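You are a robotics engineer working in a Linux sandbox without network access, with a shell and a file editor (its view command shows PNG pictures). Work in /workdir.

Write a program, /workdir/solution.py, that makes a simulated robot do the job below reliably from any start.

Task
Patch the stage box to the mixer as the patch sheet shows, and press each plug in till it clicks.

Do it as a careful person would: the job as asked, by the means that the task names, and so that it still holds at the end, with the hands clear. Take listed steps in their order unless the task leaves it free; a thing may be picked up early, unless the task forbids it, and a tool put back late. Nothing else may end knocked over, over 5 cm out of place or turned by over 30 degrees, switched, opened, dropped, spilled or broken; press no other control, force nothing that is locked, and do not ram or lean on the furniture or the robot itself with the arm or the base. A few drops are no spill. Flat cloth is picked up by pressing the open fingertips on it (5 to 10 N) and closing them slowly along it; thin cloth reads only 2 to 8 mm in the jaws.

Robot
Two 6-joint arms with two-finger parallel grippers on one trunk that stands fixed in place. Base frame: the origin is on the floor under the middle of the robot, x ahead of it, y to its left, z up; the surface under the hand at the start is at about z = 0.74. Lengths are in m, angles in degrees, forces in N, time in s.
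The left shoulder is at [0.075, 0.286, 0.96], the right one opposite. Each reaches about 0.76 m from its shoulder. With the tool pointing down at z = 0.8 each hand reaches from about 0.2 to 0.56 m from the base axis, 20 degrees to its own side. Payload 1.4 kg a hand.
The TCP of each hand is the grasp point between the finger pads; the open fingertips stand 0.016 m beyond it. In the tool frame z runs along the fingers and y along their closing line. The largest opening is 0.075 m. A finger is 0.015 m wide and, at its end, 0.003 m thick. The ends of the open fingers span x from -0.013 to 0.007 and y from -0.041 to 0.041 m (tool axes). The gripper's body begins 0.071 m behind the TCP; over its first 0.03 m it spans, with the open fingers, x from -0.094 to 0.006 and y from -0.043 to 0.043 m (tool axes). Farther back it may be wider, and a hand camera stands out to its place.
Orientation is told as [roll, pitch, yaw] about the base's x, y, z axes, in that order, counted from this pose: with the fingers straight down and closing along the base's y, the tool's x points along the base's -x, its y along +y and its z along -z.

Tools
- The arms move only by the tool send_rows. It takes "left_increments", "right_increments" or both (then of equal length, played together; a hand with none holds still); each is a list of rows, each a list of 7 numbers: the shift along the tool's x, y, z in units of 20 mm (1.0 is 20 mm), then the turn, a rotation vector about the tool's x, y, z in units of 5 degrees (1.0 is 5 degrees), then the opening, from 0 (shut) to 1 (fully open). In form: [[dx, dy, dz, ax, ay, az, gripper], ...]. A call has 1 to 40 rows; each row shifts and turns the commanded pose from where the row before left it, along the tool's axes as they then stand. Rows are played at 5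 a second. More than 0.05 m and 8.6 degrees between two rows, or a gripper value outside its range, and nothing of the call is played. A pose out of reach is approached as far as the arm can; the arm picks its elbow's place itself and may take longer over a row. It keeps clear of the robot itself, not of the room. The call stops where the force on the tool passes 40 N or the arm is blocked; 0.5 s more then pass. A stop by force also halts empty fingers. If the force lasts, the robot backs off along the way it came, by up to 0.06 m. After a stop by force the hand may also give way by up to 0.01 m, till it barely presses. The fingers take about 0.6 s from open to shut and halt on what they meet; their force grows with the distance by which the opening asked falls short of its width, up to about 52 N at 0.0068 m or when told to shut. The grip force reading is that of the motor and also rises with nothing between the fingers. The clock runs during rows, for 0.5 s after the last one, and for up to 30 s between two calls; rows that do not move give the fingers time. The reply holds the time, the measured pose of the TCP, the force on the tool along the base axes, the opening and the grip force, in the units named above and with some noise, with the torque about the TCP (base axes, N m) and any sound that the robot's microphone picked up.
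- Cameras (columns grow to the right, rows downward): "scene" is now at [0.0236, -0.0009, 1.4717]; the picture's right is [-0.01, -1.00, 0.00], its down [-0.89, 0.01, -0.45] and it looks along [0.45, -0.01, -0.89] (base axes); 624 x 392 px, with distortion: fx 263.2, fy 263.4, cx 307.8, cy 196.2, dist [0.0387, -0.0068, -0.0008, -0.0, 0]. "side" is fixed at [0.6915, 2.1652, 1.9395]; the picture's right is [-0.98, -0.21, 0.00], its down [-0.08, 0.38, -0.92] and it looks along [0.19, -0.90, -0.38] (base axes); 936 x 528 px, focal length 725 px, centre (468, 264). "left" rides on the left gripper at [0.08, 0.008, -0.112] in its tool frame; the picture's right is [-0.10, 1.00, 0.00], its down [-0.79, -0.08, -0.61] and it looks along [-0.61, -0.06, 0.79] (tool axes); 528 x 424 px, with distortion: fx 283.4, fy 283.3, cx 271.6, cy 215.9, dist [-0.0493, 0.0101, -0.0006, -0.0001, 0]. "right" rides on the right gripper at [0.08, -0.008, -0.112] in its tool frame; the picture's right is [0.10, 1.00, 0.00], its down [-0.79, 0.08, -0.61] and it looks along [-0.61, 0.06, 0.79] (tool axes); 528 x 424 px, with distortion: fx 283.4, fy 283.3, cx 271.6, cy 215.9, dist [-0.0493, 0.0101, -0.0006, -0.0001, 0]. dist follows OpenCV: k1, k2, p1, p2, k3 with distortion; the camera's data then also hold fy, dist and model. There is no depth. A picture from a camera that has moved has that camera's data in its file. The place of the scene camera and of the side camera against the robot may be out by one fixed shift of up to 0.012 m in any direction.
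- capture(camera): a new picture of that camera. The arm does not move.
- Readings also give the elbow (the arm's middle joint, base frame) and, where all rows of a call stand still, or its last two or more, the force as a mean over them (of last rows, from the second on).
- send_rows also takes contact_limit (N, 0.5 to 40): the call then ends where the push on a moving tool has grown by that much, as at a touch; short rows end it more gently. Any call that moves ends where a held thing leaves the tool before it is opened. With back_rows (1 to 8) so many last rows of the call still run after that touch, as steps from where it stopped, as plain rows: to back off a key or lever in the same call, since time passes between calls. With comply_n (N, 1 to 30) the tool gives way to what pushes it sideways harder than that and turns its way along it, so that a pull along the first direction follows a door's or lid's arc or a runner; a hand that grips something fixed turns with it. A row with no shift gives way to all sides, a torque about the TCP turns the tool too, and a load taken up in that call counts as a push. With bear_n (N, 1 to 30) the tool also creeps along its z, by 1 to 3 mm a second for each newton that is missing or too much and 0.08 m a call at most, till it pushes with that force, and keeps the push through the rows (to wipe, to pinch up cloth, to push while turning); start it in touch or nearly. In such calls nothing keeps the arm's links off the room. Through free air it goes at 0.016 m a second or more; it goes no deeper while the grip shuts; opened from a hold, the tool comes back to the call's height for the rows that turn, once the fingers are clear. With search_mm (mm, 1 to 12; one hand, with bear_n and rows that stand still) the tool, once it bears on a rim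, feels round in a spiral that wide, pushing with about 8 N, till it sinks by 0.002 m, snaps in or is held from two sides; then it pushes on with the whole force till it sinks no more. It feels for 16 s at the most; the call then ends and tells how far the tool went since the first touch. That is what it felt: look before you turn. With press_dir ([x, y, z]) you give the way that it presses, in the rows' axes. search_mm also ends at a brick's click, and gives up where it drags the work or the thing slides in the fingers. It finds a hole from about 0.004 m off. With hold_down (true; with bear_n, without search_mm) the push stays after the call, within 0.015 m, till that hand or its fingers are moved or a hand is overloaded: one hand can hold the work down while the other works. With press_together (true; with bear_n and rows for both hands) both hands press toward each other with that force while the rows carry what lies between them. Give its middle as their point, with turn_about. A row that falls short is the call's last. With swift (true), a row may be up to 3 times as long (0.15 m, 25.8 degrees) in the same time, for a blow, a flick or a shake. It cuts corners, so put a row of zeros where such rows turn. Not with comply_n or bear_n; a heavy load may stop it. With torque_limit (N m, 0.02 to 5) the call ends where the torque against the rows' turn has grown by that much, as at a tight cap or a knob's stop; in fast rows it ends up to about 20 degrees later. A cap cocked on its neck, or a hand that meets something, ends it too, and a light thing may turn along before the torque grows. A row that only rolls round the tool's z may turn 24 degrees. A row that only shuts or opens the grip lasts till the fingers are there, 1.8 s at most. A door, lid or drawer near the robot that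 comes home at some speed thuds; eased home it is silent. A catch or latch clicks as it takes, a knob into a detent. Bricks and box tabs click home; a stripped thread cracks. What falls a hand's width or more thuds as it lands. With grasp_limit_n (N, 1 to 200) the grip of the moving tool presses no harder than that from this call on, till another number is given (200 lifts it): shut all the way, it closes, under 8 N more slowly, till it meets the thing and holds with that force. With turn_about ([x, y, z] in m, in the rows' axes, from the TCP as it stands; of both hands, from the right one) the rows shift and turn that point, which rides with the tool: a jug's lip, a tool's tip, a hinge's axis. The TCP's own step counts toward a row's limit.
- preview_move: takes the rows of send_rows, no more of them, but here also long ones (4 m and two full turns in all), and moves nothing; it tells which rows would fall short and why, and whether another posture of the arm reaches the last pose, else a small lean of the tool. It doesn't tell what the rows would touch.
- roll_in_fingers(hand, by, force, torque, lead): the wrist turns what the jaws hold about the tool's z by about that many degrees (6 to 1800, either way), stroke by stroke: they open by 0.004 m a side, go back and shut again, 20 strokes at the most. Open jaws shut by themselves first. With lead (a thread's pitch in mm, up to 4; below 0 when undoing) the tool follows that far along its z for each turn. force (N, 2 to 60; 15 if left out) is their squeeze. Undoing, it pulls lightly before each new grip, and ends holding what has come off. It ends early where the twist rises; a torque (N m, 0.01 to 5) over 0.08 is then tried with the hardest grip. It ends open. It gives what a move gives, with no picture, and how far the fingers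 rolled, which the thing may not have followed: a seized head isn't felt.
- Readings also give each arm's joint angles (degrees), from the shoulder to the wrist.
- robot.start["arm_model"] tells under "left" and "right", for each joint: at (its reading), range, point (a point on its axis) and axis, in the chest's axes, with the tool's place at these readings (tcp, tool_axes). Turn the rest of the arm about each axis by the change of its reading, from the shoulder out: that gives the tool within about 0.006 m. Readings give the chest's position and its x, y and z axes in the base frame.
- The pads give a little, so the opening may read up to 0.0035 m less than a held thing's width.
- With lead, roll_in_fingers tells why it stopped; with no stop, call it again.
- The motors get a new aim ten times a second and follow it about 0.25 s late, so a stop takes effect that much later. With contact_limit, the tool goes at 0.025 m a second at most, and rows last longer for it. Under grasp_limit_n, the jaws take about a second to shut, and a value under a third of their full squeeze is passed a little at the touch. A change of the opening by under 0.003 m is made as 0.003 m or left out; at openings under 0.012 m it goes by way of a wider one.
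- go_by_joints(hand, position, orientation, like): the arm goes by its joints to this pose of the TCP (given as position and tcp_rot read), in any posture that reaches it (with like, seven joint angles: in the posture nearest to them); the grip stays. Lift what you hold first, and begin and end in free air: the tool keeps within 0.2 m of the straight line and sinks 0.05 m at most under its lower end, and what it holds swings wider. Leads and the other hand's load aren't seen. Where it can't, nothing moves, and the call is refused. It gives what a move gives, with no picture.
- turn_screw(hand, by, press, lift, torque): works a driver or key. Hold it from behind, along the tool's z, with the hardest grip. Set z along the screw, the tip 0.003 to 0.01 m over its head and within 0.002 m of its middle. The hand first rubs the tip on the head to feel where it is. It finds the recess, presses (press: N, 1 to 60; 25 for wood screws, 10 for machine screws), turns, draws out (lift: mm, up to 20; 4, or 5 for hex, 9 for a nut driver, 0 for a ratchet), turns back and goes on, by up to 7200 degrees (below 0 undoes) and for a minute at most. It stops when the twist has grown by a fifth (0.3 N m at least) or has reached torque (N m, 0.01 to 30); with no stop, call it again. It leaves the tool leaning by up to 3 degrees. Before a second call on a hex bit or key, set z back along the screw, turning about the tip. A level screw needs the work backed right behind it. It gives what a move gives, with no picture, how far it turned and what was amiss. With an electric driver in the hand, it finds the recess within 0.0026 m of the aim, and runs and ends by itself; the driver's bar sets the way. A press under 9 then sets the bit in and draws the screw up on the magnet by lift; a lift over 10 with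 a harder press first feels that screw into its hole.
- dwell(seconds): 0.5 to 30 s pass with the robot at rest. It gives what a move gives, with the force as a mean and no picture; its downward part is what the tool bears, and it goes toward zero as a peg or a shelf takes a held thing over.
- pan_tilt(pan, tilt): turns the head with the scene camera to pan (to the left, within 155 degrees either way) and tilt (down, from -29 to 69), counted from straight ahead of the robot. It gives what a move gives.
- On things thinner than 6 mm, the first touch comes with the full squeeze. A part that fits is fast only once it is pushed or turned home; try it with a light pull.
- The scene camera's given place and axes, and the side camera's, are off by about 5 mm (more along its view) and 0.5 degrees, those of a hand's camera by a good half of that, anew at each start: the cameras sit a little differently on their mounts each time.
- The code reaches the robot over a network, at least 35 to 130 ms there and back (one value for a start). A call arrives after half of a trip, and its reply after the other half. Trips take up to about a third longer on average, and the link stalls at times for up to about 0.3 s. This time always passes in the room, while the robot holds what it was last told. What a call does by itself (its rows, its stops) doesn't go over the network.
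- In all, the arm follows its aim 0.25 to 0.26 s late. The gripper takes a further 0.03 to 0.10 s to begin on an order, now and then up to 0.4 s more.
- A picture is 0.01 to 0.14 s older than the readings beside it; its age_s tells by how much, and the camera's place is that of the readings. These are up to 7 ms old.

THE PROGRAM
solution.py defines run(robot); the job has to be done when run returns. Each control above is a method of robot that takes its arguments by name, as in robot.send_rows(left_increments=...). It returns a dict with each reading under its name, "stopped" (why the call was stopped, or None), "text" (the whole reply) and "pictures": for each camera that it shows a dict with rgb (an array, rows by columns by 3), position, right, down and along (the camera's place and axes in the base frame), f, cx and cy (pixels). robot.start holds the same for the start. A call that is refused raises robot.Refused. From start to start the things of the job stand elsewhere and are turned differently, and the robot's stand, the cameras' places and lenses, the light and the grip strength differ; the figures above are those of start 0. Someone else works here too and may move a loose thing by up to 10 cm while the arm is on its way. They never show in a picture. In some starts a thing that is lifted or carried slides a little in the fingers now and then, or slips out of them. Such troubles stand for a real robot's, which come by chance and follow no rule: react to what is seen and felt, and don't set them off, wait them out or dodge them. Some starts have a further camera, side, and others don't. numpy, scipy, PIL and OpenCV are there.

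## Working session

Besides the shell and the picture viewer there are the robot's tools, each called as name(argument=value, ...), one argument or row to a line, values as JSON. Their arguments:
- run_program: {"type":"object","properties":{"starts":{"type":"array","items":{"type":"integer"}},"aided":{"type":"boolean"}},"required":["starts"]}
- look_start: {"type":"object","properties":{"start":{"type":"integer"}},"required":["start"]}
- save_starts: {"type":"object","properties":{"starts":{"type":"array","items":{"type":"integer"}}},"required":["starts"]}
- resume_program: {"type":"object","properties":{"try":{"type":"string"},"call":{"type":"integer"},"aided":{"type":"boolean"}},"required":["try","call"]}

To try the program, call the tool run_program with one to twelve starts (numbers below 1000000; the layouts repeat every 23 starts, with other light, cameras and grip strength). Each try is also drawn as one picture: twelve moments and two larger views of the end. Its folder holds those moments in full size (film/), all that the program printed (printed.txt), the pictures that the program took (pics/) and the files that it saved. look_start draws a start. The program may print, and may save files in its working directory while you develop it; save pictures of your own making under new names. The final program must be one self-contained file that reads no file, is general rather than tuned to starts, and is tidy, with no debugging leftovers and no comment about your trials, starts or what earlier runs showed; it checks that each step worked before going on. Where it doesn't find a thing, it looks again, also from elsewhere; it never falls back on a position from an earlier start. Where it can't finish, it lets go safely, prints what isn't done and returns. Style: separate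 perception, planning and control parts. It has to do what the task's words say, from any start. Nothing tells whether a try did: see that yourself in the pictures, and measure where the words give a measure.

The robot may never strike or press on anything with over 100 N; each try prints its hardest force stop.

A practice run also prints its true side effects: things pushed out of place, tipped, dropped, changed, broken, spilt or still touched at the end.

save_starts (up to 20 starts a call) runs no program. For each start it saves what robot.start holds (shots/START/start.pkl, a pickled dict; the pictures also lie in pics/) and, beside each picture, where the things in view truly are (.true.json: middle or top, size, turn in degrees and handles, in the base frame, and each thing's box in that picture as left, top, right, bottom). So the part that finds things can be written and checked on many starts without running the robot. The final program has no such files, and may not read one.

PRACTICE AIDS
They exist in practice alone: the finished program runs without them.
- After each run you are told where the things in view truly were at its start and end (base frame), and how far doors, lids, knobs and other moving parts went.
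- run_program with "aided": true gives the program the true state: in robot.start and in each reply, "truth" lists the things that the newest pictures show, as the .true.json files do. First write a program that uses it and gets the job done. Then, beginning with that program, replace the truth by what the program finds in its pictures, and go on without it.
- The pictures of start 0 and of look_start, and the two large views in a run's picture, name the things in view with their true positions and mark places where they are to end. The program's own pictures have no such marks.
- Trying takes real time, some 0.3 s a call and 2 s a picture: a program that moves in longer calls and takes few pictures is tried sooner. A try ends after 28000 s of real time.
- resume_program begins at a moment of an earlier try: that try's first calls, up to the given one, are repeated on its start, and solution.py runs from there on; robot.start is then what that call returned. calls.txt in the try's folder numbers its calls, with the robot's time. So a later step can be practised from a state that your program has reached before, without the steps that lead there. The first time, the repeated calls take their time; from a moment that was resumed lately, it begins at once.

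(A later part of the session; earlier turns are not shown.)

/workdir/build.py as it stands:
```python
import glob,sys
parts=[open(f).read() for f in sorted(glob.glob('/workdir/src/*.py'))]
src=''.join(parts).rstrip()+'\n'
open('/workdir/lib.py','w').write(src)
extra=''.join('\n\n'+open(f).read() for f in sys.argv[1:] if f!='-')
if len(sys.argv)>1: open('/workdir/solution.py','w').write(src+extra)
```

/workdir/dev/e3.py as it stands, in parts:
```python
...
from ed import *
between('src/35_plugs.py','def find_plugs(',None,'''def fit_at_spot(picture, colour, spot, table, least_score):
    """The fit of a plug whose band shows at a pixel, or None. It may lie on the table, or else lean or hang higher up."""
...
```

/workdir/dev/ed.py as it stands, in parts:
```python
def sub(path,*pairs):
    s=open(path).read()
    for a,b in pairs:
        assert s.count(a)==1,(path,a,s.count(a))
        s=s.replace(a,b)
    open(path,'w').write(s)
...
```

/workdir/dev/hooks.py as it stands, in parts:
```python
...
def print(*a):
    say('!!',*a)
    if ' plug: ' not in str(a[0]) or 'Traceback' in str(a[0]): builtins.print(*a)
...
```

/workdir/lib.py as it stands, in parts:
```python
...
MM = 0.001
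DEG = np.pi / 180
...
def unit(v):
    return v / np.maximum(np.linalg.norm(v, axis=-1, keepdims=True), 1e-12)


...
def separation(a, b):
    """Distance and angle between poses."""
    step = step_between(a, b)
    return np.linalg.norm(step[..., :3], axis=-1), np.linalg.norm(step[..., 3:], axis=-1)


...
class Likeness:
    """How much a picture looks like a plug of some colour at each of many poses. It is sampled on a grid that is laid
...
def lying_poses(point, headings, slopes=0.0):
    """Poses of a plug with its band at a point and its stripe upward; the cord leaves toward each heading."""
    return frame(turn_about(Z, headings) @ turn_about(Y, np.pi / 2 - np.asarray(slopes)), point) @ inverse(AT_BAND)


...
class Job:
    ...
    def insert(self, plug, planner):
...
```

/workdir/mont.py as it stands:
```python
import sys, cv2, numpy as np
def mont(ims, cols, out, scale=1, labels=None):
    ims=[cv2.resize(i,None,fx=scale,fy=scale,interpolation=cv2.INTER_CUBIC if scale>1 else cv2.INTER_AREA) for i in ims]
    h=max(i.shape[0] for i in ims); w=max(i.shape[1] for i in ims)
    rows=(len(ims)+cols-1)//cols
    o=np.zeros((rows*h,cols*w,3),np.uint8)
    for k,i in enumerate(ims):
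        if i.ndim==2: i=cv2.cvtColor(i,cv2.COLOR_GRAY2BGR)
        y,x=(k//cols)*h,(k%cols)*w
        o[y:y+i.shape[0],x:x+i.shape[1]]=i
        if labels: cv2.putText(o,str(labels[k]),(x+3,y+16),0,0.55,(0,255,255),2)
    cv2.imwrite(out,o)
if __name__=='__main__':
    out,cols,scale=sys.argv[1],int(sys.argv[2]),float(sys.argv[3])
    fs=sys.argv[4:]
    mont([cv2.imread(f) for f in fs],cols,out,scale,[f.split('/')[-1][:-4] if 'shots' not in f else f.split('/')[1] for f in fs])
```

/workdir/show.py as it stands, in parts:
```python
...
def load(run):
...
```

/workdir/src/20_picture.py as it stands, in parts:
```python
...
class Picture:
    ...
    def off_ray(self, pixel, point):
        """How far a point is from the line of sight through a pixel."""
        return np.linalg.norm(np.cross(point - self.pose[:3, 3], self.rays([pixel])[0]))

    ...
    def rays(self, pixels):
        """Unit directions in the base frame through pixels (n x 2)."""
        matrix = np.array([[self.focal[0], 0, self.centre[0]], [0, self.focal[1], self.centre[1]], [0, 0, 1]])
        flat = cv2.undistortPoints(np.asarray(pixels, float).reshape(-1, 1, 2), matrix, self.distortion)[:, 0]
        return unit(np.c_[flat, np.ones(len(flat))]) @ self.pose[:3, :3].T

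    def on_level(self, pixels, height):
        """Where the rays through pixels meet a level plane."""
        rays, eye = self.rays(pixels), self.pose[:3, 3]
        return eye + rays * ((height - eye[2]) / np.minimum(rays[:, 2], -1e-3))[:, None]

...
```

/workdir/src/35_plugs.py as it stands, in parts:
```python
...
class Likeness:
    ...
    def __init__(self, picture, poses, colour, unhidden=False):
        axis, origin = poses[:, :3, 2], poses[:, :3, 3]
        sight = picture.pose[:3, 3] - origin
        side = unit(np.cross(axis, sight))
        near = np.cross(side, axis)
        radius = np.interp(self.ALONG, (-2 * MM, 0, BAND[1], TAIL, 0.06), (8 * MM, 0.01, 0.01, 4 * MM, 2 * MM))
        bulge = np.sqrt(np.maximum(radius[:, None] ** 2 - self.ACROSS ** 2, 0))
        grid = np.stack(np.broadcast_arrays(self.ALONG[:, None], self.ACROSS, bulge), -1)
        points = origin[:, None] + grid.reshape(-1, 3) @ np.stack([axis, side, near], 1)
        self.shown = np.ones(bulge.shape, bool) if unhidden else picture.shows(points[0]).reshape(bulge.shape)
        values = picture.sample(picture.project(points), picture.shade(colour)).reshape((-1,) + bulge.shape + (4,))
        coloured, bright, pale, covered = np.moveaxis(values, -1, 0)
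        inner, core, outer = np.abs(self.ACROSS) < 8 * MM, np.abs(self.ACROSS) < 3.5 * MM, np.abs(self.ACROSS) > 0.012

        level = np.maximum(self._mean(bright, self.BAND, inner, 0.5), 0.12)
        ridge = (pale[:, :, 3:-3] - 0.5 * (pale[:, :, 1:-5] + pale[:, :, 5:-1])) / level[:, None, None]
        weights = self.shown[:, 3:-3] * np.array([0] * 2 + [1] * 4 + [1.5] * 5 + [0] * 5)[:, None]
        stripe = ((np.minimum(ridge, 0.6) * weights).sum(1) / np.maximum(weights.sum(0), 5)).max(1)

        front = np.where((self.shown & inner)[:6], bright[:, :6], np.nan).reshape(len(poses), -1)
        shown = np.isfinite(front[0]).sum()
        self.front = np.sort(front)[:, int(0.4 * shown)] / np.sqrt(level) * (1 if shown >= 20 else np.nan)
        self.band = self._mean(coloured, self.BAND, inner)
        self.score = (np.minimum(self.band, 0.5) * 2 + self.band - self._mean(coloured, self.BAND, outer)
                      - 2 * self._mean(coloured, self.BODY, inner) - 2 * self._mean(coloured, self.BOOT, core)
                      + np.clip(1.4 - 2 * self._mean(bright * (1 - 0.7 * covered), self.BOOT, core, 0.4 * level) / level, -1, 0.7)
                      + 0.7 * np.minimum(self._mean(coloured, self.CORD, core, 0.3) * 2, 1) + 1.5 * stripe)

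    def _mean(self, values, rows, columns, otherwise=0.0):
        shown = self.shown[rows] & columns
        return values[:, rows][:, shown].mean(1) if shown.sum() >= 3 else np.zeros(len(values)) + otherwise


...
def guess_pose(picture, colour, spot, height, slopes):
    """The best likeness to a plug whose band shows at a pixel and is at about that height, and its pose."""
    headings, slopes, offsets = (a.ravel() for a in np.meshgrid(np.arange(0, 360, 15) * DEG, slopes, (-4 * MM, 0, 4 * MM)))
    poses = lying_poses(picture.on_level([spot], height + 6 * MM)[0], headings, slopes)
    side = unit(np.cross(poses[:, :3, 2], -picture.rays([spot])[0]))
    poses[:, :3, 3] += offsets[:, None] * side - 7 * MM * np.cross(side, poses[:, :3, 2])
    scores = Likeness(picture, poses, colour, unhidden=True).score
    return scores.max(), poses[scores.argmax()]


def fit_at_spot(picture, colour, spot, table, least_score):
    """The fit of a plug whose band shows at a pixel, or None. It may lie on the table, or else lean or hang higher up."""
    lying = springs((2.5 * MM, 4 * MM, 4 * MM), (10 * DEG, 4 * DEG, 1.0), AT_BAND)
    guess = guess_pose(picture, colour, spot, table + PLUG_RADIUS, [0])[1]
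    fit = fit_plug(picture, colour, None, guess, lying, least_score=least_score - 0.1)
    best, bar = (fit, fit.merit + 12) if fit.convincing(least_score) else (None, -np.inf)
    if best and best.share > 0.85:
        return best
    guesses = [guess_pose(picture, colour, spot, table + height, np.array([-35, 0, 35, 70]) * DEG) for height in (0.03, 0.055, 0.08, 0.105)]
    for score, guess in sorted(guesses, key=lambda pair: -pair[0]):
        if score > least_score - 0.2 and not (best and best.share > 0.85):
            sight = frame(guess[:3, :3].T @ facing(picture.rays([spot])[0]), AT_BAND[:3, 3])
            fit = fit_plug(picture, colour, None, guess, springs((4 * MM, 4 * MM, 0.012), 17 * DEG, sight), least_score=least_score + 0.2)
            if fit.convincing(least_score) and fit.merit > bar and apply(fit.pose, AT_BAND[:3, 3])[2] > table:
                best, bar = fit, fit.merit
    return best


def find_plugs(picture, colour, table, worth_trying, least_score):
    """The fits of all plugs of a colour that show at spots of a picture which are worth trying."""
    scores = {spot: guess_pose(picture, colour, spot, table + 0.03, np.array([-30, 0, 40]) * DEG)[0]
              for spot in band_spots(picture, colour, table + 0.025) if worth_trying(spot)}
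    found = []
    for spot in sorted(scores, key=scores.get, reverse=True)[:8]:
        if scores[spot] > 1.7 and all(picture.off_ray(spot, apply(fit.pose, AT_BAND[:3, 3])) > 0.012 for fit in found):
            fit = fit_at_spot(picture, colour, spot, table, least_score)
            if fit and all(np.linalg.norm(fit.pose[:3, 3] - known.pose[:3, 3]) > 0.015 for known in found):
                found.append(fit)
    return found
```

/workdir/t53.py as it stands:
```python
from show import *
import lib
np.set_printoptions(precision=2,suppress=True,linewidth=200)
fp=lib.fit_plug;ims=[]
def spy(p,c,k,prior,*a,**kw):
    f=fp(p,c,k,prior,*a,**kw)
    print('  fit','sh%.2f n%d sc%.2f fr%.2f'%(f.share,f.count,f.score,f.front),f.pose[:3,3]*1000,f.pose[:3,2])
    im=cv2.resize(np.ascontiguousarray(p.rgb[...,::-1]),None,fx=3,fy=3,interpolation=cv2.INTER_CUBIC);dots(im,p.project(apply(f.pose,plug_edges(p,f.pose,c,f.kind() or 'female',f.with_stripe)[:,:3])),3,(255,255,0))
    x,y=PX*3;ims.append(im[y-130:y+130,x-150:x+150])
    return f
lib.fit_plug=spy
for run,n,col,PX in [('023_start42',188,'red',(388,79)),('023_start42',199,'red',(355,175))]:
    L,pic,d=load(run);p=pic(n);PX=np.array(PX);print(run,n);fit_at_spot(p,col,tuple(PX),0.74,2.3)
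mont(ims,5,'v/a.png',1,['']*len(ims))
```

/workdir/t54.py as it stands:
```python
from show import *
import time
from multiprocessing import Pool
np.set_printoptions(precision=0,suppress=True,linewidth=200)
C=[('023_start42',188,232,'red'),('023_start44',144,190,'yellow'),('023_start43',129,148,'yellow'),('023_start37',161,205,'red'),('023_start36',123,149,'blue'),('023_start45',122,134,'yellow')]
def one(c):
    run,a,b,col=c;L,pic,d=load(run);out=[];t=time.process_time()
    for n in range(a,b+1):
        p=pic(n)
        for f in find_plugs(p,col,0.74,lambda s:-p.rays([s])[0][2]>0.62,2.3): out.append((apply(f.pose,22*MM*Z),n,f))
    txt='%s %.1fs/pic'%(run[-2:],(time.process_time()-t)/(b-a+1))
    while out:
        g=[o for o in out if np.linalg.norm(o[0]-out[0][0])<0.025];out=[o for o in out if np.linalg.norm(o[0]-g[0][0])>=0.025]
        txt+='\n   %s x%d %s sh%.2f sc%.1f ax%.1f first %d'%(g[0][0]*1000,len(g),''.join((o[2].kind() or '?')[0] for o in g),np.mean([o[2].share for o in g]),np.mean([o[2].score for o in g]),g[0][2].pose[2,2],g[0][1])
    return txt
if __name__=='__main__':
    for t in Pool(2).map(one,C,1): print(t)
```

View /workdir/v/a.png

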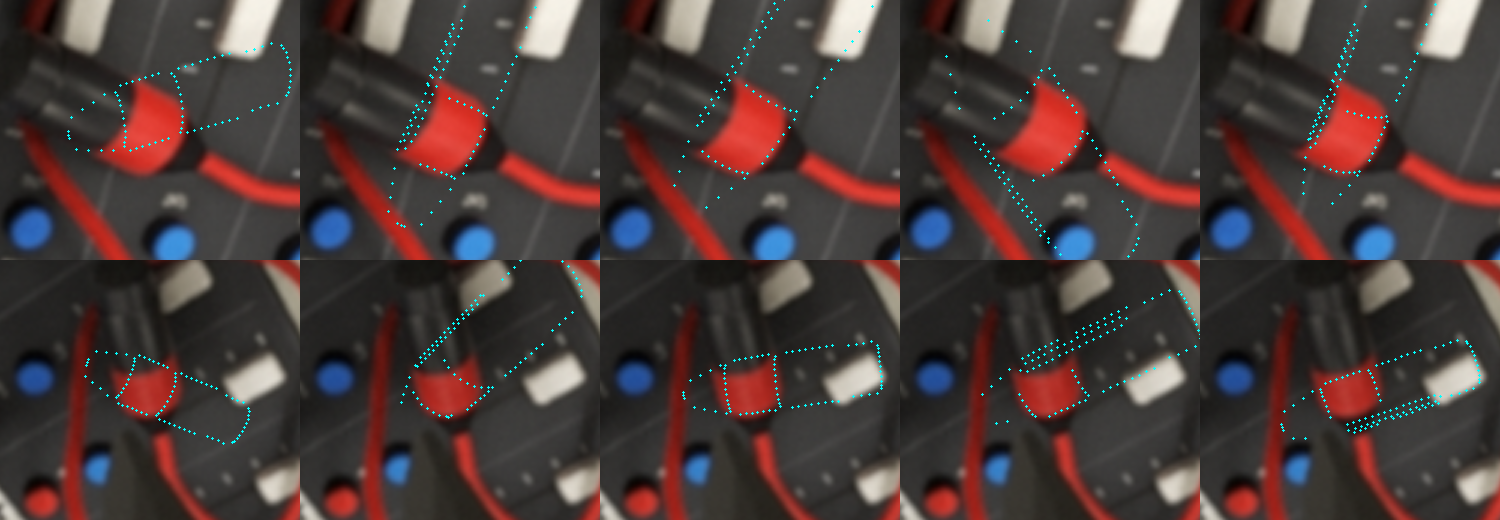

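```bash
cd /workdir && cat > t55.py <<'E'
"""regression: loose plugs found in the logged scans"""
from show import *
import time
from multiprocessing import Pool
def one(run):
    L,pic,d=load(run);F={};t=time.process_time();lost=[];tot=0
    for f in L['fits']:
        if f[0]=='plug' and f[7] is None: F.setdefault((f[1],f[3]),[]).append(f[5])
    for (n,col),poses in list(F.items())[:28]:
        p=pic(n);g=find_plugs(p,col,0.74,lambda s:min(p.off_ray(s,q[:3,3]) for q in poses)<0.06,2.8)
        for q in poses:
            tot+=1
            if not any(separation(q,f.pose)[0]<0.012 for f in g): lost.append((n,col))
    return run,tot,lost,round(time.process_time()-t)
if __name__=='__main__':
    for t in Pool(2).map(one,['023_start%d'%s for s in (36,37,39,40,42,43,44,45)],1): print(*t)
E
cat > dev/e4.py <<'E'
import sys;sys.path.insert(0,'dev')
from ed import *
sub('src/35_plugs.py',
('''        self.score = (np.minimum(self.band, 0.5) * 2 + self.band - self._mean(coloured, self.BAND, outer)
                      - 2 * self._mean(coloured, self.BODY, inner) - 2 * self._mean(coloured, self.BOOT, core)
                      + np.clip(1.4 - 2 * self._mean(bright * (1 - 0.7 * covered), self.BOOT, core, 0.4 * level) / level, -1, 0.7)
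                      + 0.7 * np.minimum(self._mean(coloured, self.CORD, core, 0.3) * 2, 1) + 1.5 * stripe)
''','''        cord = np.minimum(self._mean(coloured, self.CORD, core, 0.3) * 2, 1)
        self.score = (np.minimum(self.band, 0.5) * 2 + self.band - self._mean(coloured, self.BAND, outer)
                      - 2 * self._mean(coloured, self.BODY, inner) - 2 * self._mean(coloured, self.BOOT, core)
                      + np.clip(1.4 - 2 * self._mean(bright * (1 - 0.7 * covered), self.BOOT, core, 0.4 * level) / level, -1, 0.7)
                      + 0.7 * cord + 1.5 * stripe)
        self.rough_score = self.score + 0.3 * cord - 1.2 * stripe
'''),
("unhidden=True).score","unhidden=True).rough_score"),
("if score > least_score - 0.2 and","if score > least_score - 0.3 and"),
("if scores[spot] > 1.7 and","if scores[spot] > 1.5 and"))
E
python3 dev/e4.py && python3 build.py && python3 t54.py; python3 t55.py
```

```text
42 4.3s/pic
   [ 481. -148.  813.] x7 fffffmf sh0.79 sc2.8 ax1.0 first 188
   [ 500. -127.  783.] x1 f sh0.81 sc2.7 ax1.0 first 189
   [ 354. -205.  823.] x1 f sh0.80 sc2.6 ax0.4 first 194
   [ 469. -162.  834.] x1 f sh0.75 sc3.2 ax1.0 first 199
   [ 365. -220.  802.] x1 f sh0.74 sc2.3 ax-0.2 first 230
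44 2.7s/pic
   [488.  67. 759.] x13 fmmmmmfmfmfmm sh0.81 sc3.2 ax1.0 first 145
   [465. 100. 804.] x4 mmmm sh0.80 sc3.0 ax1.0 first 151
   [478.  73. 784.] x2 ff sh0.80 sc2.9 ax1.0 first 159
   [576. -58. 786.] x3 mfm sh0.78 sc2.9 ax0.9 first 168
   [602. -89. 776.] x1 f sh0.73 sc2.3 ax-0.8 first 169
   [474.  79. 816.] x1 m sh0.77 sc2.4 ax0.7 first 169
   [470.  46. 804.] x1 f sh0.89 sc2.8 ax1.0 first 173
43 0.9s/pic
   [ 485. -123.  806.] x4 fffm sh0.82 sc3.8 ax0.5 first 132
   [554. -73. 813.] x2 ff sh0.94 sc3.9 ax1.0 first 139
   [ 531. -174.  749.] x1 f sh0.79 sc2.5 ax0.2 first 143
37 3.4s/pic
   [449.   1. 802.] x1 f sh0.74 sc2.9 ax1.0 first 167
36 5.2s/pic
   [381.  42. 812.] x5 fffff sh0.84 sc2.9 ax1.0 first 127
45 0.9s/pic
   [497.  41. 825.] x1 f sh0.79 sc3.1 ax1.0 first 130
   [537. 159. 749.] x2 mm sh0.77 sc3.4 ax-0.0 first 130
   [506.  26. 805.] x1 f sh0.86 sc3.0 ax1.0 first 131
023_start36 42 [(164, 'green')] 10
023_start37 39 [(177, 'red')] 10
023_start39 36 [] 7
023_start40 36 [] 6
023_start42 34 [(83, 'blue'), (83, 'blue')] 8
023_start43 38 [(143, 'yellow'), (147, 'yellow'), (147, 'yellow')] 8
023_start44 45 [(111, 'yellow'), (147, 'yellow'), (151, 'yellow'), (194, 'yellow'), (206, 'yellow')] 12
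023_start45 33 [] 9
```

```bash
cd /workdir && python3 t53.py
```

```text
023_start42 188
  fit sh0.24 n15 sc2.76 fr0.35 [ 360.33 -156.83  750.09] [ 0.35 -0.94 -0.06]
  fit sh0.35 n32 sc2.85 fr0.34 [ 342.93 -192.68  780.93] [ 0.94 -0.29  0.2 ]
  fit sh0.26 n15 sc3.17 fr0.37 [ 380.45 -207.66  840.8 ] [-0.68 -0.73  0.1 ]
  fit sh0.36 n24 sc3.04 fr0.36 [ 333.03 -205.95  828.67] [ 0.91 -0.29 -0.29]
  fit sh0.29 n18 sc2.54 fr0.34 [ 358.87 -175.16  786.07] [ 0.34 -0.94  0.08]
023_start42 199
  fit sh0.32 n20 sc1.59 fr0.36 [ 361.33 -154.27  751.57] [ 0.48 -0.88 -0.06]
  fit sh0.34 n29 sc2.05 fr0.24 [ 334.68 -241.78  855.22] [ 0.77  0.39 -0.5 ]
  fit sh0.27 n24 sc2.64 fr0.29 [ 332.49 -215.02  824.38] [ 0.97 -0.05 -0.22]
  fit sh0.38 n24 sc2.16 fr0.30 [ 340.91 -181.87  784.49] [ 0.9  -0.36 -0.25]
  fit sh0.34 n29 sc2.65 fr0.32 [ 343.11 -183.08  785.01] [ 0.95 -0.32  0.06]
```

View /workdir/v/a.png

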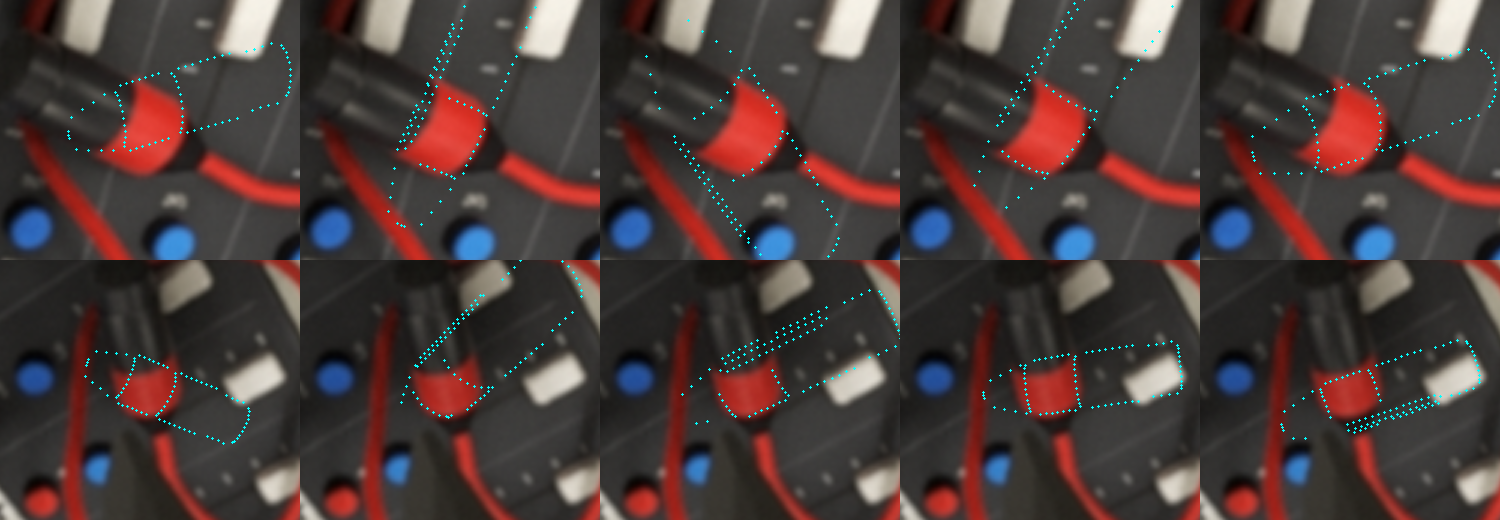

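```bash
cd /workdir && cat > t56.py <<'E'
from show import *
np.set_printoptions(precision=2,suppress=True,linewidth=200)
L,pic,d=load('023_start42');a,b=pic(188),pic(199)
def tri(u,v):
    r,s=a.rays([u])[0],b.rays([v])[0];t=np.linalg.lstsq(np.c_[r,-s],b.pose[:3,3]-a.pose[:3,3],rcond=None)[0];return a.pose[:3,3]+t[0]*r
print(tri((388,79),(355,175)),tri((406,90),(360,191)),a.pose[:3,3])
p=a;spot=(388,79)
for h in (0.77,0.795,0.82,0.845):
  for sl in (-35,0,35):
    headings,slopes,offsets=(x.ravel() for x in np.meshgrid(np.arange(0,360,15)*DEG,[sl*DEG],(-4*MM,0,4*MM)))
    poses=lying_poses(p.on_level([spot],h+6*MM)[0],headings,slopes);side=unit(np.cross(poses[:,:3,2],-p.rays([spot])[0]))
    poses[:,:3,3]+=offsets[:,None]*side-7*MM*np.cross(side,poses[:,:3,2]);K=Likeness(p,poses,'red',True)
    print(h,sl,K.rough_score.reshape(24,3).max(1).round(1))
E
python3 t56.py
```

```text
[ 0.37 -0.2   0.8 ] [ 0.37 -0.19  0.82] [ 0.33 -0.31  1.05]
0.77 -35 [ 0.1 -0.5 -0.6 -0.4 -0.7 -0.8 -0.5 -0.5  0.7  1.1  1.4  1.5  1.5  1.3  1.7  2.   1.7  1.9  1.9  2.3  2.5  2.2  1.7  0.6]
0.77 0 [2.4 1.8 1.8 1.7 2.4 2.7 2.  1.8 1.7 1.5 1.9 2.2 2.1 1.9 1.5 1.9 1.8 1.8 2.3 3.1 2.6 2.6 2.9 3. ]
0.77 35 [ 1.2  1.4  1.7  2.   2.2  2.3  2.1  2.   1.9  1.9  1.5  1.   0.9  0.8  0.2 -0.   0.1 -0.   0.6  1.1  1.4  1.7  2.4  1.8]
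0.795 -35 [ 1.   0.5  0.1 -0.2 -0.2 -0.1 -0.1  0.6  1.4  1.7  2.   2.   1.7  1.7  2.   2.2  2.   2.1  2.2  3.3  3.2  2.7  2.4  1.8]
0.795 0 [3.4 2.3 2.1 2.1 2.4 2.9 2.4 2.  1.7 1.7 1.8 2.1 2.5 2.1 2.  2.3 1.9 2.1 3.1 3.2 2.8 2.7 3.4 3.7]
0.795 35 [2.4 2.1 2.2 2.2 2.2 2.5 2.4 2.3 2.  1.8 1.8 1.8 1.3 1.1 0.8 0.8 0.7 0.7 1.1 1.8 1.9 2.5 2.6 2.5]
0.82 -35 [1.5 1.5 0.9 0.8 0.3 0.2 0.8 1.4 1.9 1.8 2.  2.  2.  2.1 2.5 2.4 2.2 2.2 2.7 3.4 3.2 3.  2.9 2.8]
0.82 0 [3.5 2.7 2.2 2.3 2.4 2.6 2.4 2.  1.7 1.4 1.7 2.  2.2 2.3 2.2 2.5 2.1 2.1 3.  3.  1.9 1.4 2.1 3.5]
0.82 35 [3.1 2.3 2.3 2.3 2.3 2.3 2.3 2.2 2.  1.8 1.7 1.9 2.  1.6 1.1 1.6 1.3 1.1 1.9 2.4 2.1 2.3 2.5 3. ]
0.845 -35 [2.8 1.8 1.5 1.6 1.5 1.  1.5 2.  1.8 1.6 1.6 1.9 2.1 2.4 2.5 2.4 2.1 2.1 2.5 3.3 3.4 3.2 3.1 3.2]
0.845 0 [3.3 3.3 2.3 2.3 2.4 2.  2.1 1.8 1.7 1.7 1.5 1.6 1.8 2.3 2.4 3.5 2.7 2.1 2.2 2.2 1.4 1.3 1.2 2.5]
0.845 35 [3.4 3.  2.2 2.2 2.3 2.2 1.9 1.9 1.7 1.4 1.2 1.6 1.9 2.  1.5 2.  1.6 1.4 2.8 2.6 1.6 1.8 2.5 3.2]
```

```bash
cd /workdir && wc -l src/* && cat src/35_plugs.py
```

```text
    40 src/00_head.py
   137 src/10_geometry.py
    65 src/12_gripper.py
   248 src/20_picture.py
   123 src/30_panels.py
   271 src/35_plugs.py
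    74 src/40_sheet.py
    84 src/50_calibration.py
   227 src/60_space.py
   313 src/65_grasps.py
   152 src/70_control.py
   709 src/80_job.py
  2443 total
# ======================================================================================================================
# Perception: the plugs
# ======================================================================================================================
# A plug's frame lies on its axis where the nose meets the body: z toward the cord, the white stripe toward -x.

KINDS = ("female", "male")
PANEL_OF = {"female": "stage box", "male": "mixer"}
NOSE_LENGTH, NOSE_RADIUS = {"female": 11 * MM, "male": 13.9 * MM}, {"female": 8.9 * MM, "male": 7.9 * MM}
HOME_DEPTH = {"female": 9.9 * MM, "male": 11.8 * MM}
PLUG_RADIUS, BAND_RADIUS, BOOT_RADII = 9.9 * MM, 10.15 * MM, (9.6 * MM, 4.4 * MM)
BAND, TAIL = (22.85 * MM, 40.65 * MM), 57.2 * MM
STRIPE, STRIPE_HALF_WIDTH, STRIPE_RADIUS = (3.2 * MM, 37.8 * MM), 1.7 * MM, 10.05 * MM
AT_BAND = shift(z=np.mean(BAND))
SILVER = 0.4


def plug_edges(picture, pose, colour, kind, with_stripe, with_nose=True):
    """The edges of a plug that the picture should show."""
    eye = apply(inverse(pose), picture.pose[:3, 3])
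    bearing, distance = np.arctan2(eye[1], eye[0]), max(np.hypot(*eye[:2]), 0.02)
    edges, mix, silver = Edges(), COLOUR_MIXES[colour], kind == "male"
    tip = -NOSE_LENGTH[kind]

    def outline(ends, radii, count, sign, **more):
        taper = (radii[0] - radii[1]) / (ends[1] - ends[0])
        cosine = (radii[0] - taper * (eye[2] - ends[0])) / distance
        for out in ring(bearing + np.arccos(cosine) * np.array([-1, 1])) if abs(cosine) < 0.6 else ():
            if not (with_stripe and out[0] < -0.85 and radii[1] >= PLUG_RADIUS):
                a, b = (radius * out + z * Z for radius, z in zip(radii, ends))
                edges.add(a + np.linspace(0.15, 0.85, count)[:, None] * (b - a), unit(b - a), sign * out, **more)

    def arc(z, radius, angles, way, **more):
        edges.add(radius * ring(angles) + z * Z, np.cross(Z, ring(angles)), way * Z, **more)

    plain = dict(either=True, weight=0.3 if silver else 0.6)
    outline((tip, 0), [NOSE_RADIUS[kind]] * 2, 4, 1, **plain)
    outline((0, BAND[0]), [PLUG_RADIUS] * 2, 8, 1, **plain)
    outline(BAND, [BAND_RADIUS] * 2, 7, -1, mix=mix)
    outline((BAND[1], TAIL), BOOT_RADII, 4, 1, weight=0.6)
    near = bearing + np.linspace(-1.1, 1.1, 11)
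    bare = near[np.cos(near) > -0.85] if with_stripe else near
    arc(BAND[0], BAND_RADIUS, bare, 1, mix=mix)
    arc(BAND[1], BAND_RADIUS - 0.7 * MM, bare, -1, mix=mix)
    arc(tip, NOSE_RADIUS[kind] - 0.5 * MM, near + np.pi * (eye[2] < tip), -1, **plain)
    if silver and eye[2] < tip - 0.5 * distance:
        arc(tip, NOSE_RADIUS[kind] - 0.5 * MM, near, -1, **plain)
    if abs(eye[2] - TAIL) < 0.35 * distance:
        arc(TAIL, BOOT_RADII[1], bearing + np.array([-0.25, 0, 0.25]), 1, mix=mix, weight=0.6)
    frontal = np.clip(-2.5 * np.cos(bearing) - 0.5, 0, 1)
    for z, way in zip(STRIPE, (1, -1)) if with_stripe and frontal else ():
        edges.add(z * Z - STRIPE_RADIUS * X, Y, way * Z, mix=np.eye(3)[np.argmin(mix)], weight=4 * frontal)
        edges.add(np.linspace(STRIPE[0] + 2 * MM, STRIPE[1] - 2 * MM, 15)[:, None] * Z - STRIPE_RADIUS * X
                  + way * STRIPE_HALF_WIDTH * Y, Z, -way * Y, weight=frontal)
    table = edges.table()
    points = apply(pose, table[:, :3])
    return table[picture.shows(points) & ~picture.under_cords(points, colour) & (with_nose | (table[:, 2] > 0))]


class Likeness:
    """How much a picture looks like a plug of some colour at each of many poses. It is sampled on a grid that is laid
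    round the plug's near side, so the plug's roll does not matter."""

    ALONG = np.array([-9, -4, 6, 11, 16, 20, 25.5, 28.5, 31.5, 34.5, 37, 44.5, 48.5, 52.5, 61, 66]) * MM
    ACROSS = np.r_[-13, np.arange(-9, 9.1, 1.2), 13] * MM
    NOSE, BODY, BAND, BOOT, CORD = slice(0, 2), slice(2, 6), slice(6, 11), slice(11, 14), slice(14, 16)

    def __init__(self, picture, poses, colour, unhidden=False):
        axis, origin = poses[:, :3, 2], poses[:, :3, 3]
        sight = picture.pose[:3, 3] - origin
        side = unit(np.cross(axis, sight))
        near = np.cross(side, axis)
        radius = np.interp(self.ALONG, (-2 * MM, 0, BAND[1], TAIL, 0.06), (8 * MM, 0.01, 0.01, 4 * MM, 2 * MM))
        bulge = np.sqrt(np.maximum(radius[:, None] ** 2 - self.ACROSS ** 2, 0))
        grid = np.stack(np.broadcast_arrays(self.ALONG[:, None], self.ACROSS, bulge), -1)
        points = origin[:, None] + grid.reshape(-1, 3) @ np.stack([axis, side, near], 1)
        self.shown = np.ones(bulge.shape, bool) if unhidden else picture.shows(points[0]).reshape(bulge.shape)
        values = picture.sample(picture.project(points), picture.shade(colour)).reshape((-1,) + bulge.shape + (4,))
        coloured, bright, pale, covered = np.moveaxis(values, -1, 0)
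        inner, core, outer = np.abs(self.ACROSS) < 8 * MM, np.abs(self.ACROSS) < 3.5 * MM, np.abs(self.ACROSS) > 0.012

        level = np.maximum(self._mean(bright, self.BAND, inner, 0.5), 0.12)
        ridge = (pale[:, :, 3:-3] - 0.5 * (pale[:, :, 1:-5] + pale[:, :, 5:-1])) / level[:, None, None]
        weights = self.shown[:, 3:-3] * np.array([0] * 2 + [1] * 4 + [1.5] * 5 + [0] * 5)[:, None]
        stripe = ((np.minimum(ridge, 0.6) * weights).sum(1) / np.maximum(weights.sum(0), 5)).max(1)

        front = np.where((self.shown & inner)[:6], bright[:, :6], np.nan).reshape(len(poses), -1)
        shown = np.isfinite(front[0]).sum()
        self.front = np.sort(front)[:, int(0.4 * shown)] / np.sqrt(level) * (1 if shown >= 20 else np.nan)
        self.band = self._mean(coloured, self.BAND, inner)
        cord = np.minimum(self._mean(coloured, self.CORD, core, 0.3) * 2, 1)
        self.score = (np.minimum(self.band, 0.5) * 2 + self.band - self._mean(coloured, self.BAND, outer)
                      - 2 * self._mean(coloured, self.BODY, inner) - 2 * self._mean(coloured, self.BOOT, core)
                      + np.clip(1.4 - 2 * self._mean(bright * (1 - 0.7 * covered), self.BOOT, core, 0.4 * level) / level, -1, 0.7)
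                      + 0.7 * cord + 1.5 * stripe)
        self.rough_score = self.score + 0.3 * cord - 1.2 * stripe

    def _mean(self, values, rows, columns, otherwise=0.0):
        shown = self.shown[rows] & columns
        return values[:, rows][:, shown].mean(1) if shown.sum() >= 3 else np.zeros(len(values)) + otherwise


def refine_likeness(picture, colour, prior, stiffness, rounds=4, count=300):
    """Searches round a pose, as far as its information matrix allows, for the best likeness to a plug."""
    random = np.random.default_rng(0)
    root = np.linalg.cholesky(np.linalg.inv(stiffness))
    centre, shape = np.zeros(6), 1.3 * np.eye(6)
    for _ in range(rounds):
        draws = np.vstack([centre, centre + random.normal(size=(count, 6)) @ shape.T])
        steps = draws @ root.T
        pivoted = np.c_[steps[:, :3] + np.cross(steps[:, 3:], AT_BAND[:3, 3]), steps[:, 3:] * (1, 1, 0)]
        poses = prior @ AT_BAND @ step_pose(pivoted) @ inverse(AT_BAND)
        score = Likeness(picture, poses, colour).score - 0.02 * (draws ** 2).sum(1)
        best = np.argsort(-score)[:count // 15]
        centre, shape = draws[best[0]], np.linalg.cholesky(0.7 * np.cov(draws[best].T) + 0.05 * shape @ shape.T)
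    return poses[best]


def find_stripe(picture, pose, colour):
    """Goes round the near side of a plug's band for a gap in its colour; a glint, unlike the stripe, leaves the colour
    in the light. Returns the pose rolled to have its stripe there, and how clear the gap is, from 0 to 1."""
    eye = apply(inverse(pose), picture.pose[:3, 3])
    angles = np.arctan2(eye[1], eye[0]) + np.arange(-72, 73, 3) * DEG
    points = apply(pose, (BAND_RADIUS * ring(angles) + np.linspace(25, 36, 6)[:, None, None] * MM * Z).reshape(-1, 3))
    shown = picture.shows(points, 0.5 * MM).reshape(6, -1, 1)
    light = (picture.sample(picture.project(points)).reshape(6, -1, 3) * shown).sum(0) / np.maximum(shown.sum(0), 1)
    mix, shown = np.array(COLOUR_MIXES[colour]), shown.sum((0, 2)) >= 2
    amount, apart = light @ mix / mix.clip(0).sum(), (angles - angles[:, None]) / DEG
    gap, *flanks = (shown & (np.abs(apart - middle) < width) for middle, width in ((0, 10), (-27, 8), (27, 8)))
    clearness = 1.0 * (gap.sum(1) >= 6)
    for values in (amount, amount / (light.max(1) + 0.004)):
        inside, *beside = (part @ values / np.maximum(part.sum(1), 1) for part in [gap] + flanks)
        beside = np.sort(np.where([flank.sum(1) >= 3 for flank in flanks], beside, np.max(beside, 0)), 0)
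        clearness = np.minimum(clearness, 1 - np.clip(inside / np.maximum(beside.mean(0), 1e-4), 0, 1))
    clearness *= (beside[1] > 0.25) * np.clip(beside[0] / np.maximum(beside[1], 0.01) + 0.6, 0, 1)
    best = np.convolve(clearness, np.ones(3), "same").argmax()
    return pose @ frame(turn((angles[best] - np.pi) * Z)), clearness[best]


class PlugFit(Fit):
    """A plug's fit, with whether its stripe shows, its likeness score, and how bright its front is."""

    def __init__(self, fit, likeness, with_stripe):
        self.__dict__.update(fit.__dict__, with_stripe=with_stripe)
        self.score, self.band, self.front = likeness.score[0], likeness.band[0], likeness.front[0]

    def kind(self):
        return None if np.isnan(self.front) else KINDS[int(self.front > SILVER)]

    def good(self):
        """Whether the fit bears out a plug that was expected there."""
        if self.count <= 15:
            return self.count > 9 and self.share > 0.8
        return (self.share > 0.62 and self.score > 2.0 or self.share > 0.75 and self.band > 0.3
                or self.share > 0.83 and self.count > 35 or self.share > 0.88 and self.count > 19)

    def convincing(self, least_score):
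        """Whether the fit shows a plug where none was expected."""
        return self.share > 0.72 and self.count > 36 and self.score > least_score


def fit_plug(picture, colour, kind, prior, stiffness, with_nose=True, least_score=-np.inf):
    """Fits a plug near a pose with the given information matrix. Its kind may be None, for not known."""
    starts = refine_likeness(picture, colour, prior, stiffness)
    likeness = Likeness(picture, starts[:1], colour)
    if likeness.score[0] < least_score:
        return PlugFit(Fit(prior, np.zeros((6, 6)), 0.0, 0.0), likeness, False)
    kind = kind or KINDS[int(likeness.front[0] > SILVER)]

    def attempt(pose, with_stripe, reaches):
        roll = step_between(prior, pose)[5]
        anchor = prior @ frame(turn(roll * Z)) if roll ** 2 * stiffness[5, 5] > 4 else prior
        fit = fit_pose(picture, lambda at: plug_edges(picture, at, colour, kind, with_stripe, with_nose), pose,
                       stiffness, reaches, anchor)
        step = step_between(anchor, fit.pose)
        return fit.merit - 0.3 * step @ stiffness @ step, fit, with_stripe

    def attempts(poses, reaches):
        for pose in poses:
            rolled, clearness = find_stripe(picture, pose, colour)
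            striped = [attempt(rolled, True, reaches)] if clearness > 0.4 else []
            yield from striped
            if clearness < 0.75 or striped[0][1].share < 0.8:
                yield attempt(unrolled(pose, prior), False, reaches)

    def best(options):
        return max(options, key=lambda option: option[0])

    chosen = best(attempts([starts[0], starts[4], prior], (6, 4, 3, 2, 2)))
    if chosen[1].share < 0.9:
        sight = unit(apply(chosen[1].pose, AT_BAND[:3, 3]) - picture.pose[:3, 3])
        chosen = best([chosen, *attempts(frame(position=np.outer((-10, -5, 5, 10), sight * MM)) @ chosen[1].pose, (4, 3, 2, 2))])
    _, fit, with_stripe = chosen
    rolled, clearness = find_stripe(picture, fit.pose, colour)
    if clearness < 0.3 if with_stripe else clearness > 0.55:
        _, fit, with_stripe = attempt(unrolled(fit.pose, prior) if with_stripe else rolled, not with_stripe, (3, 2, 2))
    return PlugFit(fit, Likeness(picture, fit.pose[None], colour), with_stripe)


def unrolled(pose, like):
    """A plug's pose, rolled about its axis to be as near as may be to another."""
    turned = pose[:3, :3].T @ like[:3, :3]
    return pose @ frame(turn(np.arctan2(turned[1, 0] - turned[0, 1], turned[0, 0] + turned[1, 1]) * Z))


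def lying_poses(point, headings, slopes=0.0):
    """Poses of a plug with its band at a point and its stripe upward; the cord leaves toward each heading."""
    return frame(turn_about(Z, headings) @ turn_about(Y, np.pi / 2 - np.asarray(slopes)), point) @ inverse(AT_BAND)


def band_spots(picture, colour, height, count=40):
    """Pixels at which a patch of the colour is about as large as a plug's band would be at that height."""
    mask = picture.shade(colour)[..., 0]
    rows, columns = np.mgrid[0:picture.height:8, 0:picture.width:8]
    points = picture.on_level(np.c_[columns.ravel(), rows.ravel()], height)
    sizes = picture.focal[0] * 2 * PLUG_RADIUS / ((points - picture.pose[:3, 3]) @ picture.pose[:3, 2])
    sizes = cv2.resize(sizes.reshape(rows.shape).astype(np.float32), mask.shape[::-1])
    merit = np.zeros_like(mask)
    for size in 13 * 1.4 ** np.arange(5):
        patch = cv2.GaussianBlur(mask, (0, 0), 0.3 * size) - cv2.GaussianBlur(mask, (0, 0), 0.9 * size)
        merit = np.where(np.abs(np.log(np.maximum(sizes, 1) / size)) < 0.18, patch, merit)
    spots = []
    while len(spots) < count:
        _, value, _, spot = cv2.minMaxLoc(merit)
        if value < 0.11:
            break
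        cv2.circle(merit, spot, round(0.8 * float(sizes[spot[::-1]])), 0, -1)
        spots.append(spot)
    return spots


def guess_pose(picture, colour, spot, height, slopes):
    """The best likeness to a plug whose band shows at a pixel and is at about that height, and its pose."""
    headings, slopes, offsets = (a.ravel() for a in np.meshgrid(np.arange(0, 360, 15) * DEG, slopes, (-4 * MM, 0, 4 * MM)))
    poses = lying_poses(picture.on_level([spot], height + 6 * MM)[0], headings, slopes)
    side = unit(np.cross(poses[:, :3, 2], -picture.rays([spot])[0]))
    poses[:, :3, 3] += offsets[:, None] * side - 7 * MM * np.cross(side, poses[:, :3, 2])
    scores = Likeness(picture, poses, colour, unhidden=True).rough_score
    return scores.max(), poses[scores.argmax()]


def fit_at_spot(picture, colour, spot, table, least_score):
    """The fit of a plug whose band shows at a pixel, or None. It may lie on the table, or else lean or hang higher up."""
    lying = springs((2.5 * MM, 4 * MM, 4 * MM), (10 * DEG, 4 * DEG, 1.0), AT_BAND)
    guess = guess_pose(picture, colour, spot, table + PLUG_RADIUS, [0])[1]
    fit = fit_plug(picture, colour, None, guess, lying, least_score=least_score - 0.1)
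    best, bar = (fit, fit.merit + 12) if fit.convincing(least_score) else (None, -np.inf)
    if best and best.share > 0.85:
        return best
    guesses = [guess_pose(picture, colour, spot, table + height, np.array([-35, 0, 35, 70]) * DEG) for height in (0.03, 0.055, 0.08, 0.105)]
    for score, guess in sorted(guesses, key=lambda pair: -pair[0]):
        if score > least_score - 0.3 and not (best and best.share > 0.85):
            sight = frame(guess[:3, :3].T @ facing(picture.rays([spot])[0]), AT_BAND[:3, 3])
            fit = fit_plug(picture, colour, None, guess, springs((4 * MM, 4 * MM, 0.012), 17 * DEG, sight), least_score=least_score + 0.2)
            if fit.convincing(least_score) and fit.merit > bar and apply(fit.pose, AT_BAND[:3, 3])[2] > table:
                best, bar = fit, fit.merit
    return best


def find_plugs(picture, colour, table, worth_trying, least_score):
    """The fits of all plugs of a colour that show at spots of a picture which are worth trying."""
    scores = {spot: guess_pose(picture, colour, spot, table + 0.03, np.array([-30, 0, 40]) * DEG)[0]
              for spot in band_spots(picture, colour, table + 0.025) if worth_trying(spot)}
    found = []
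    for spot in sorted(scores, key=scores.get, reverse=True)[:8]:
        if scores[spot] > 1.5 and all(picture.off_ray(spot, apply(fit.pose, AT_BAND[:3, 3])) > 0.012 for fit in found):
            fit = fit_at_spot(picture, colour, spot, table, least_score)
            if fit and all(np.linalg.norm(fit.pose[:3, 3] - known.pose[:3, 3]) > 0.015 for known in found):
                found.append(fit)
    return found
```

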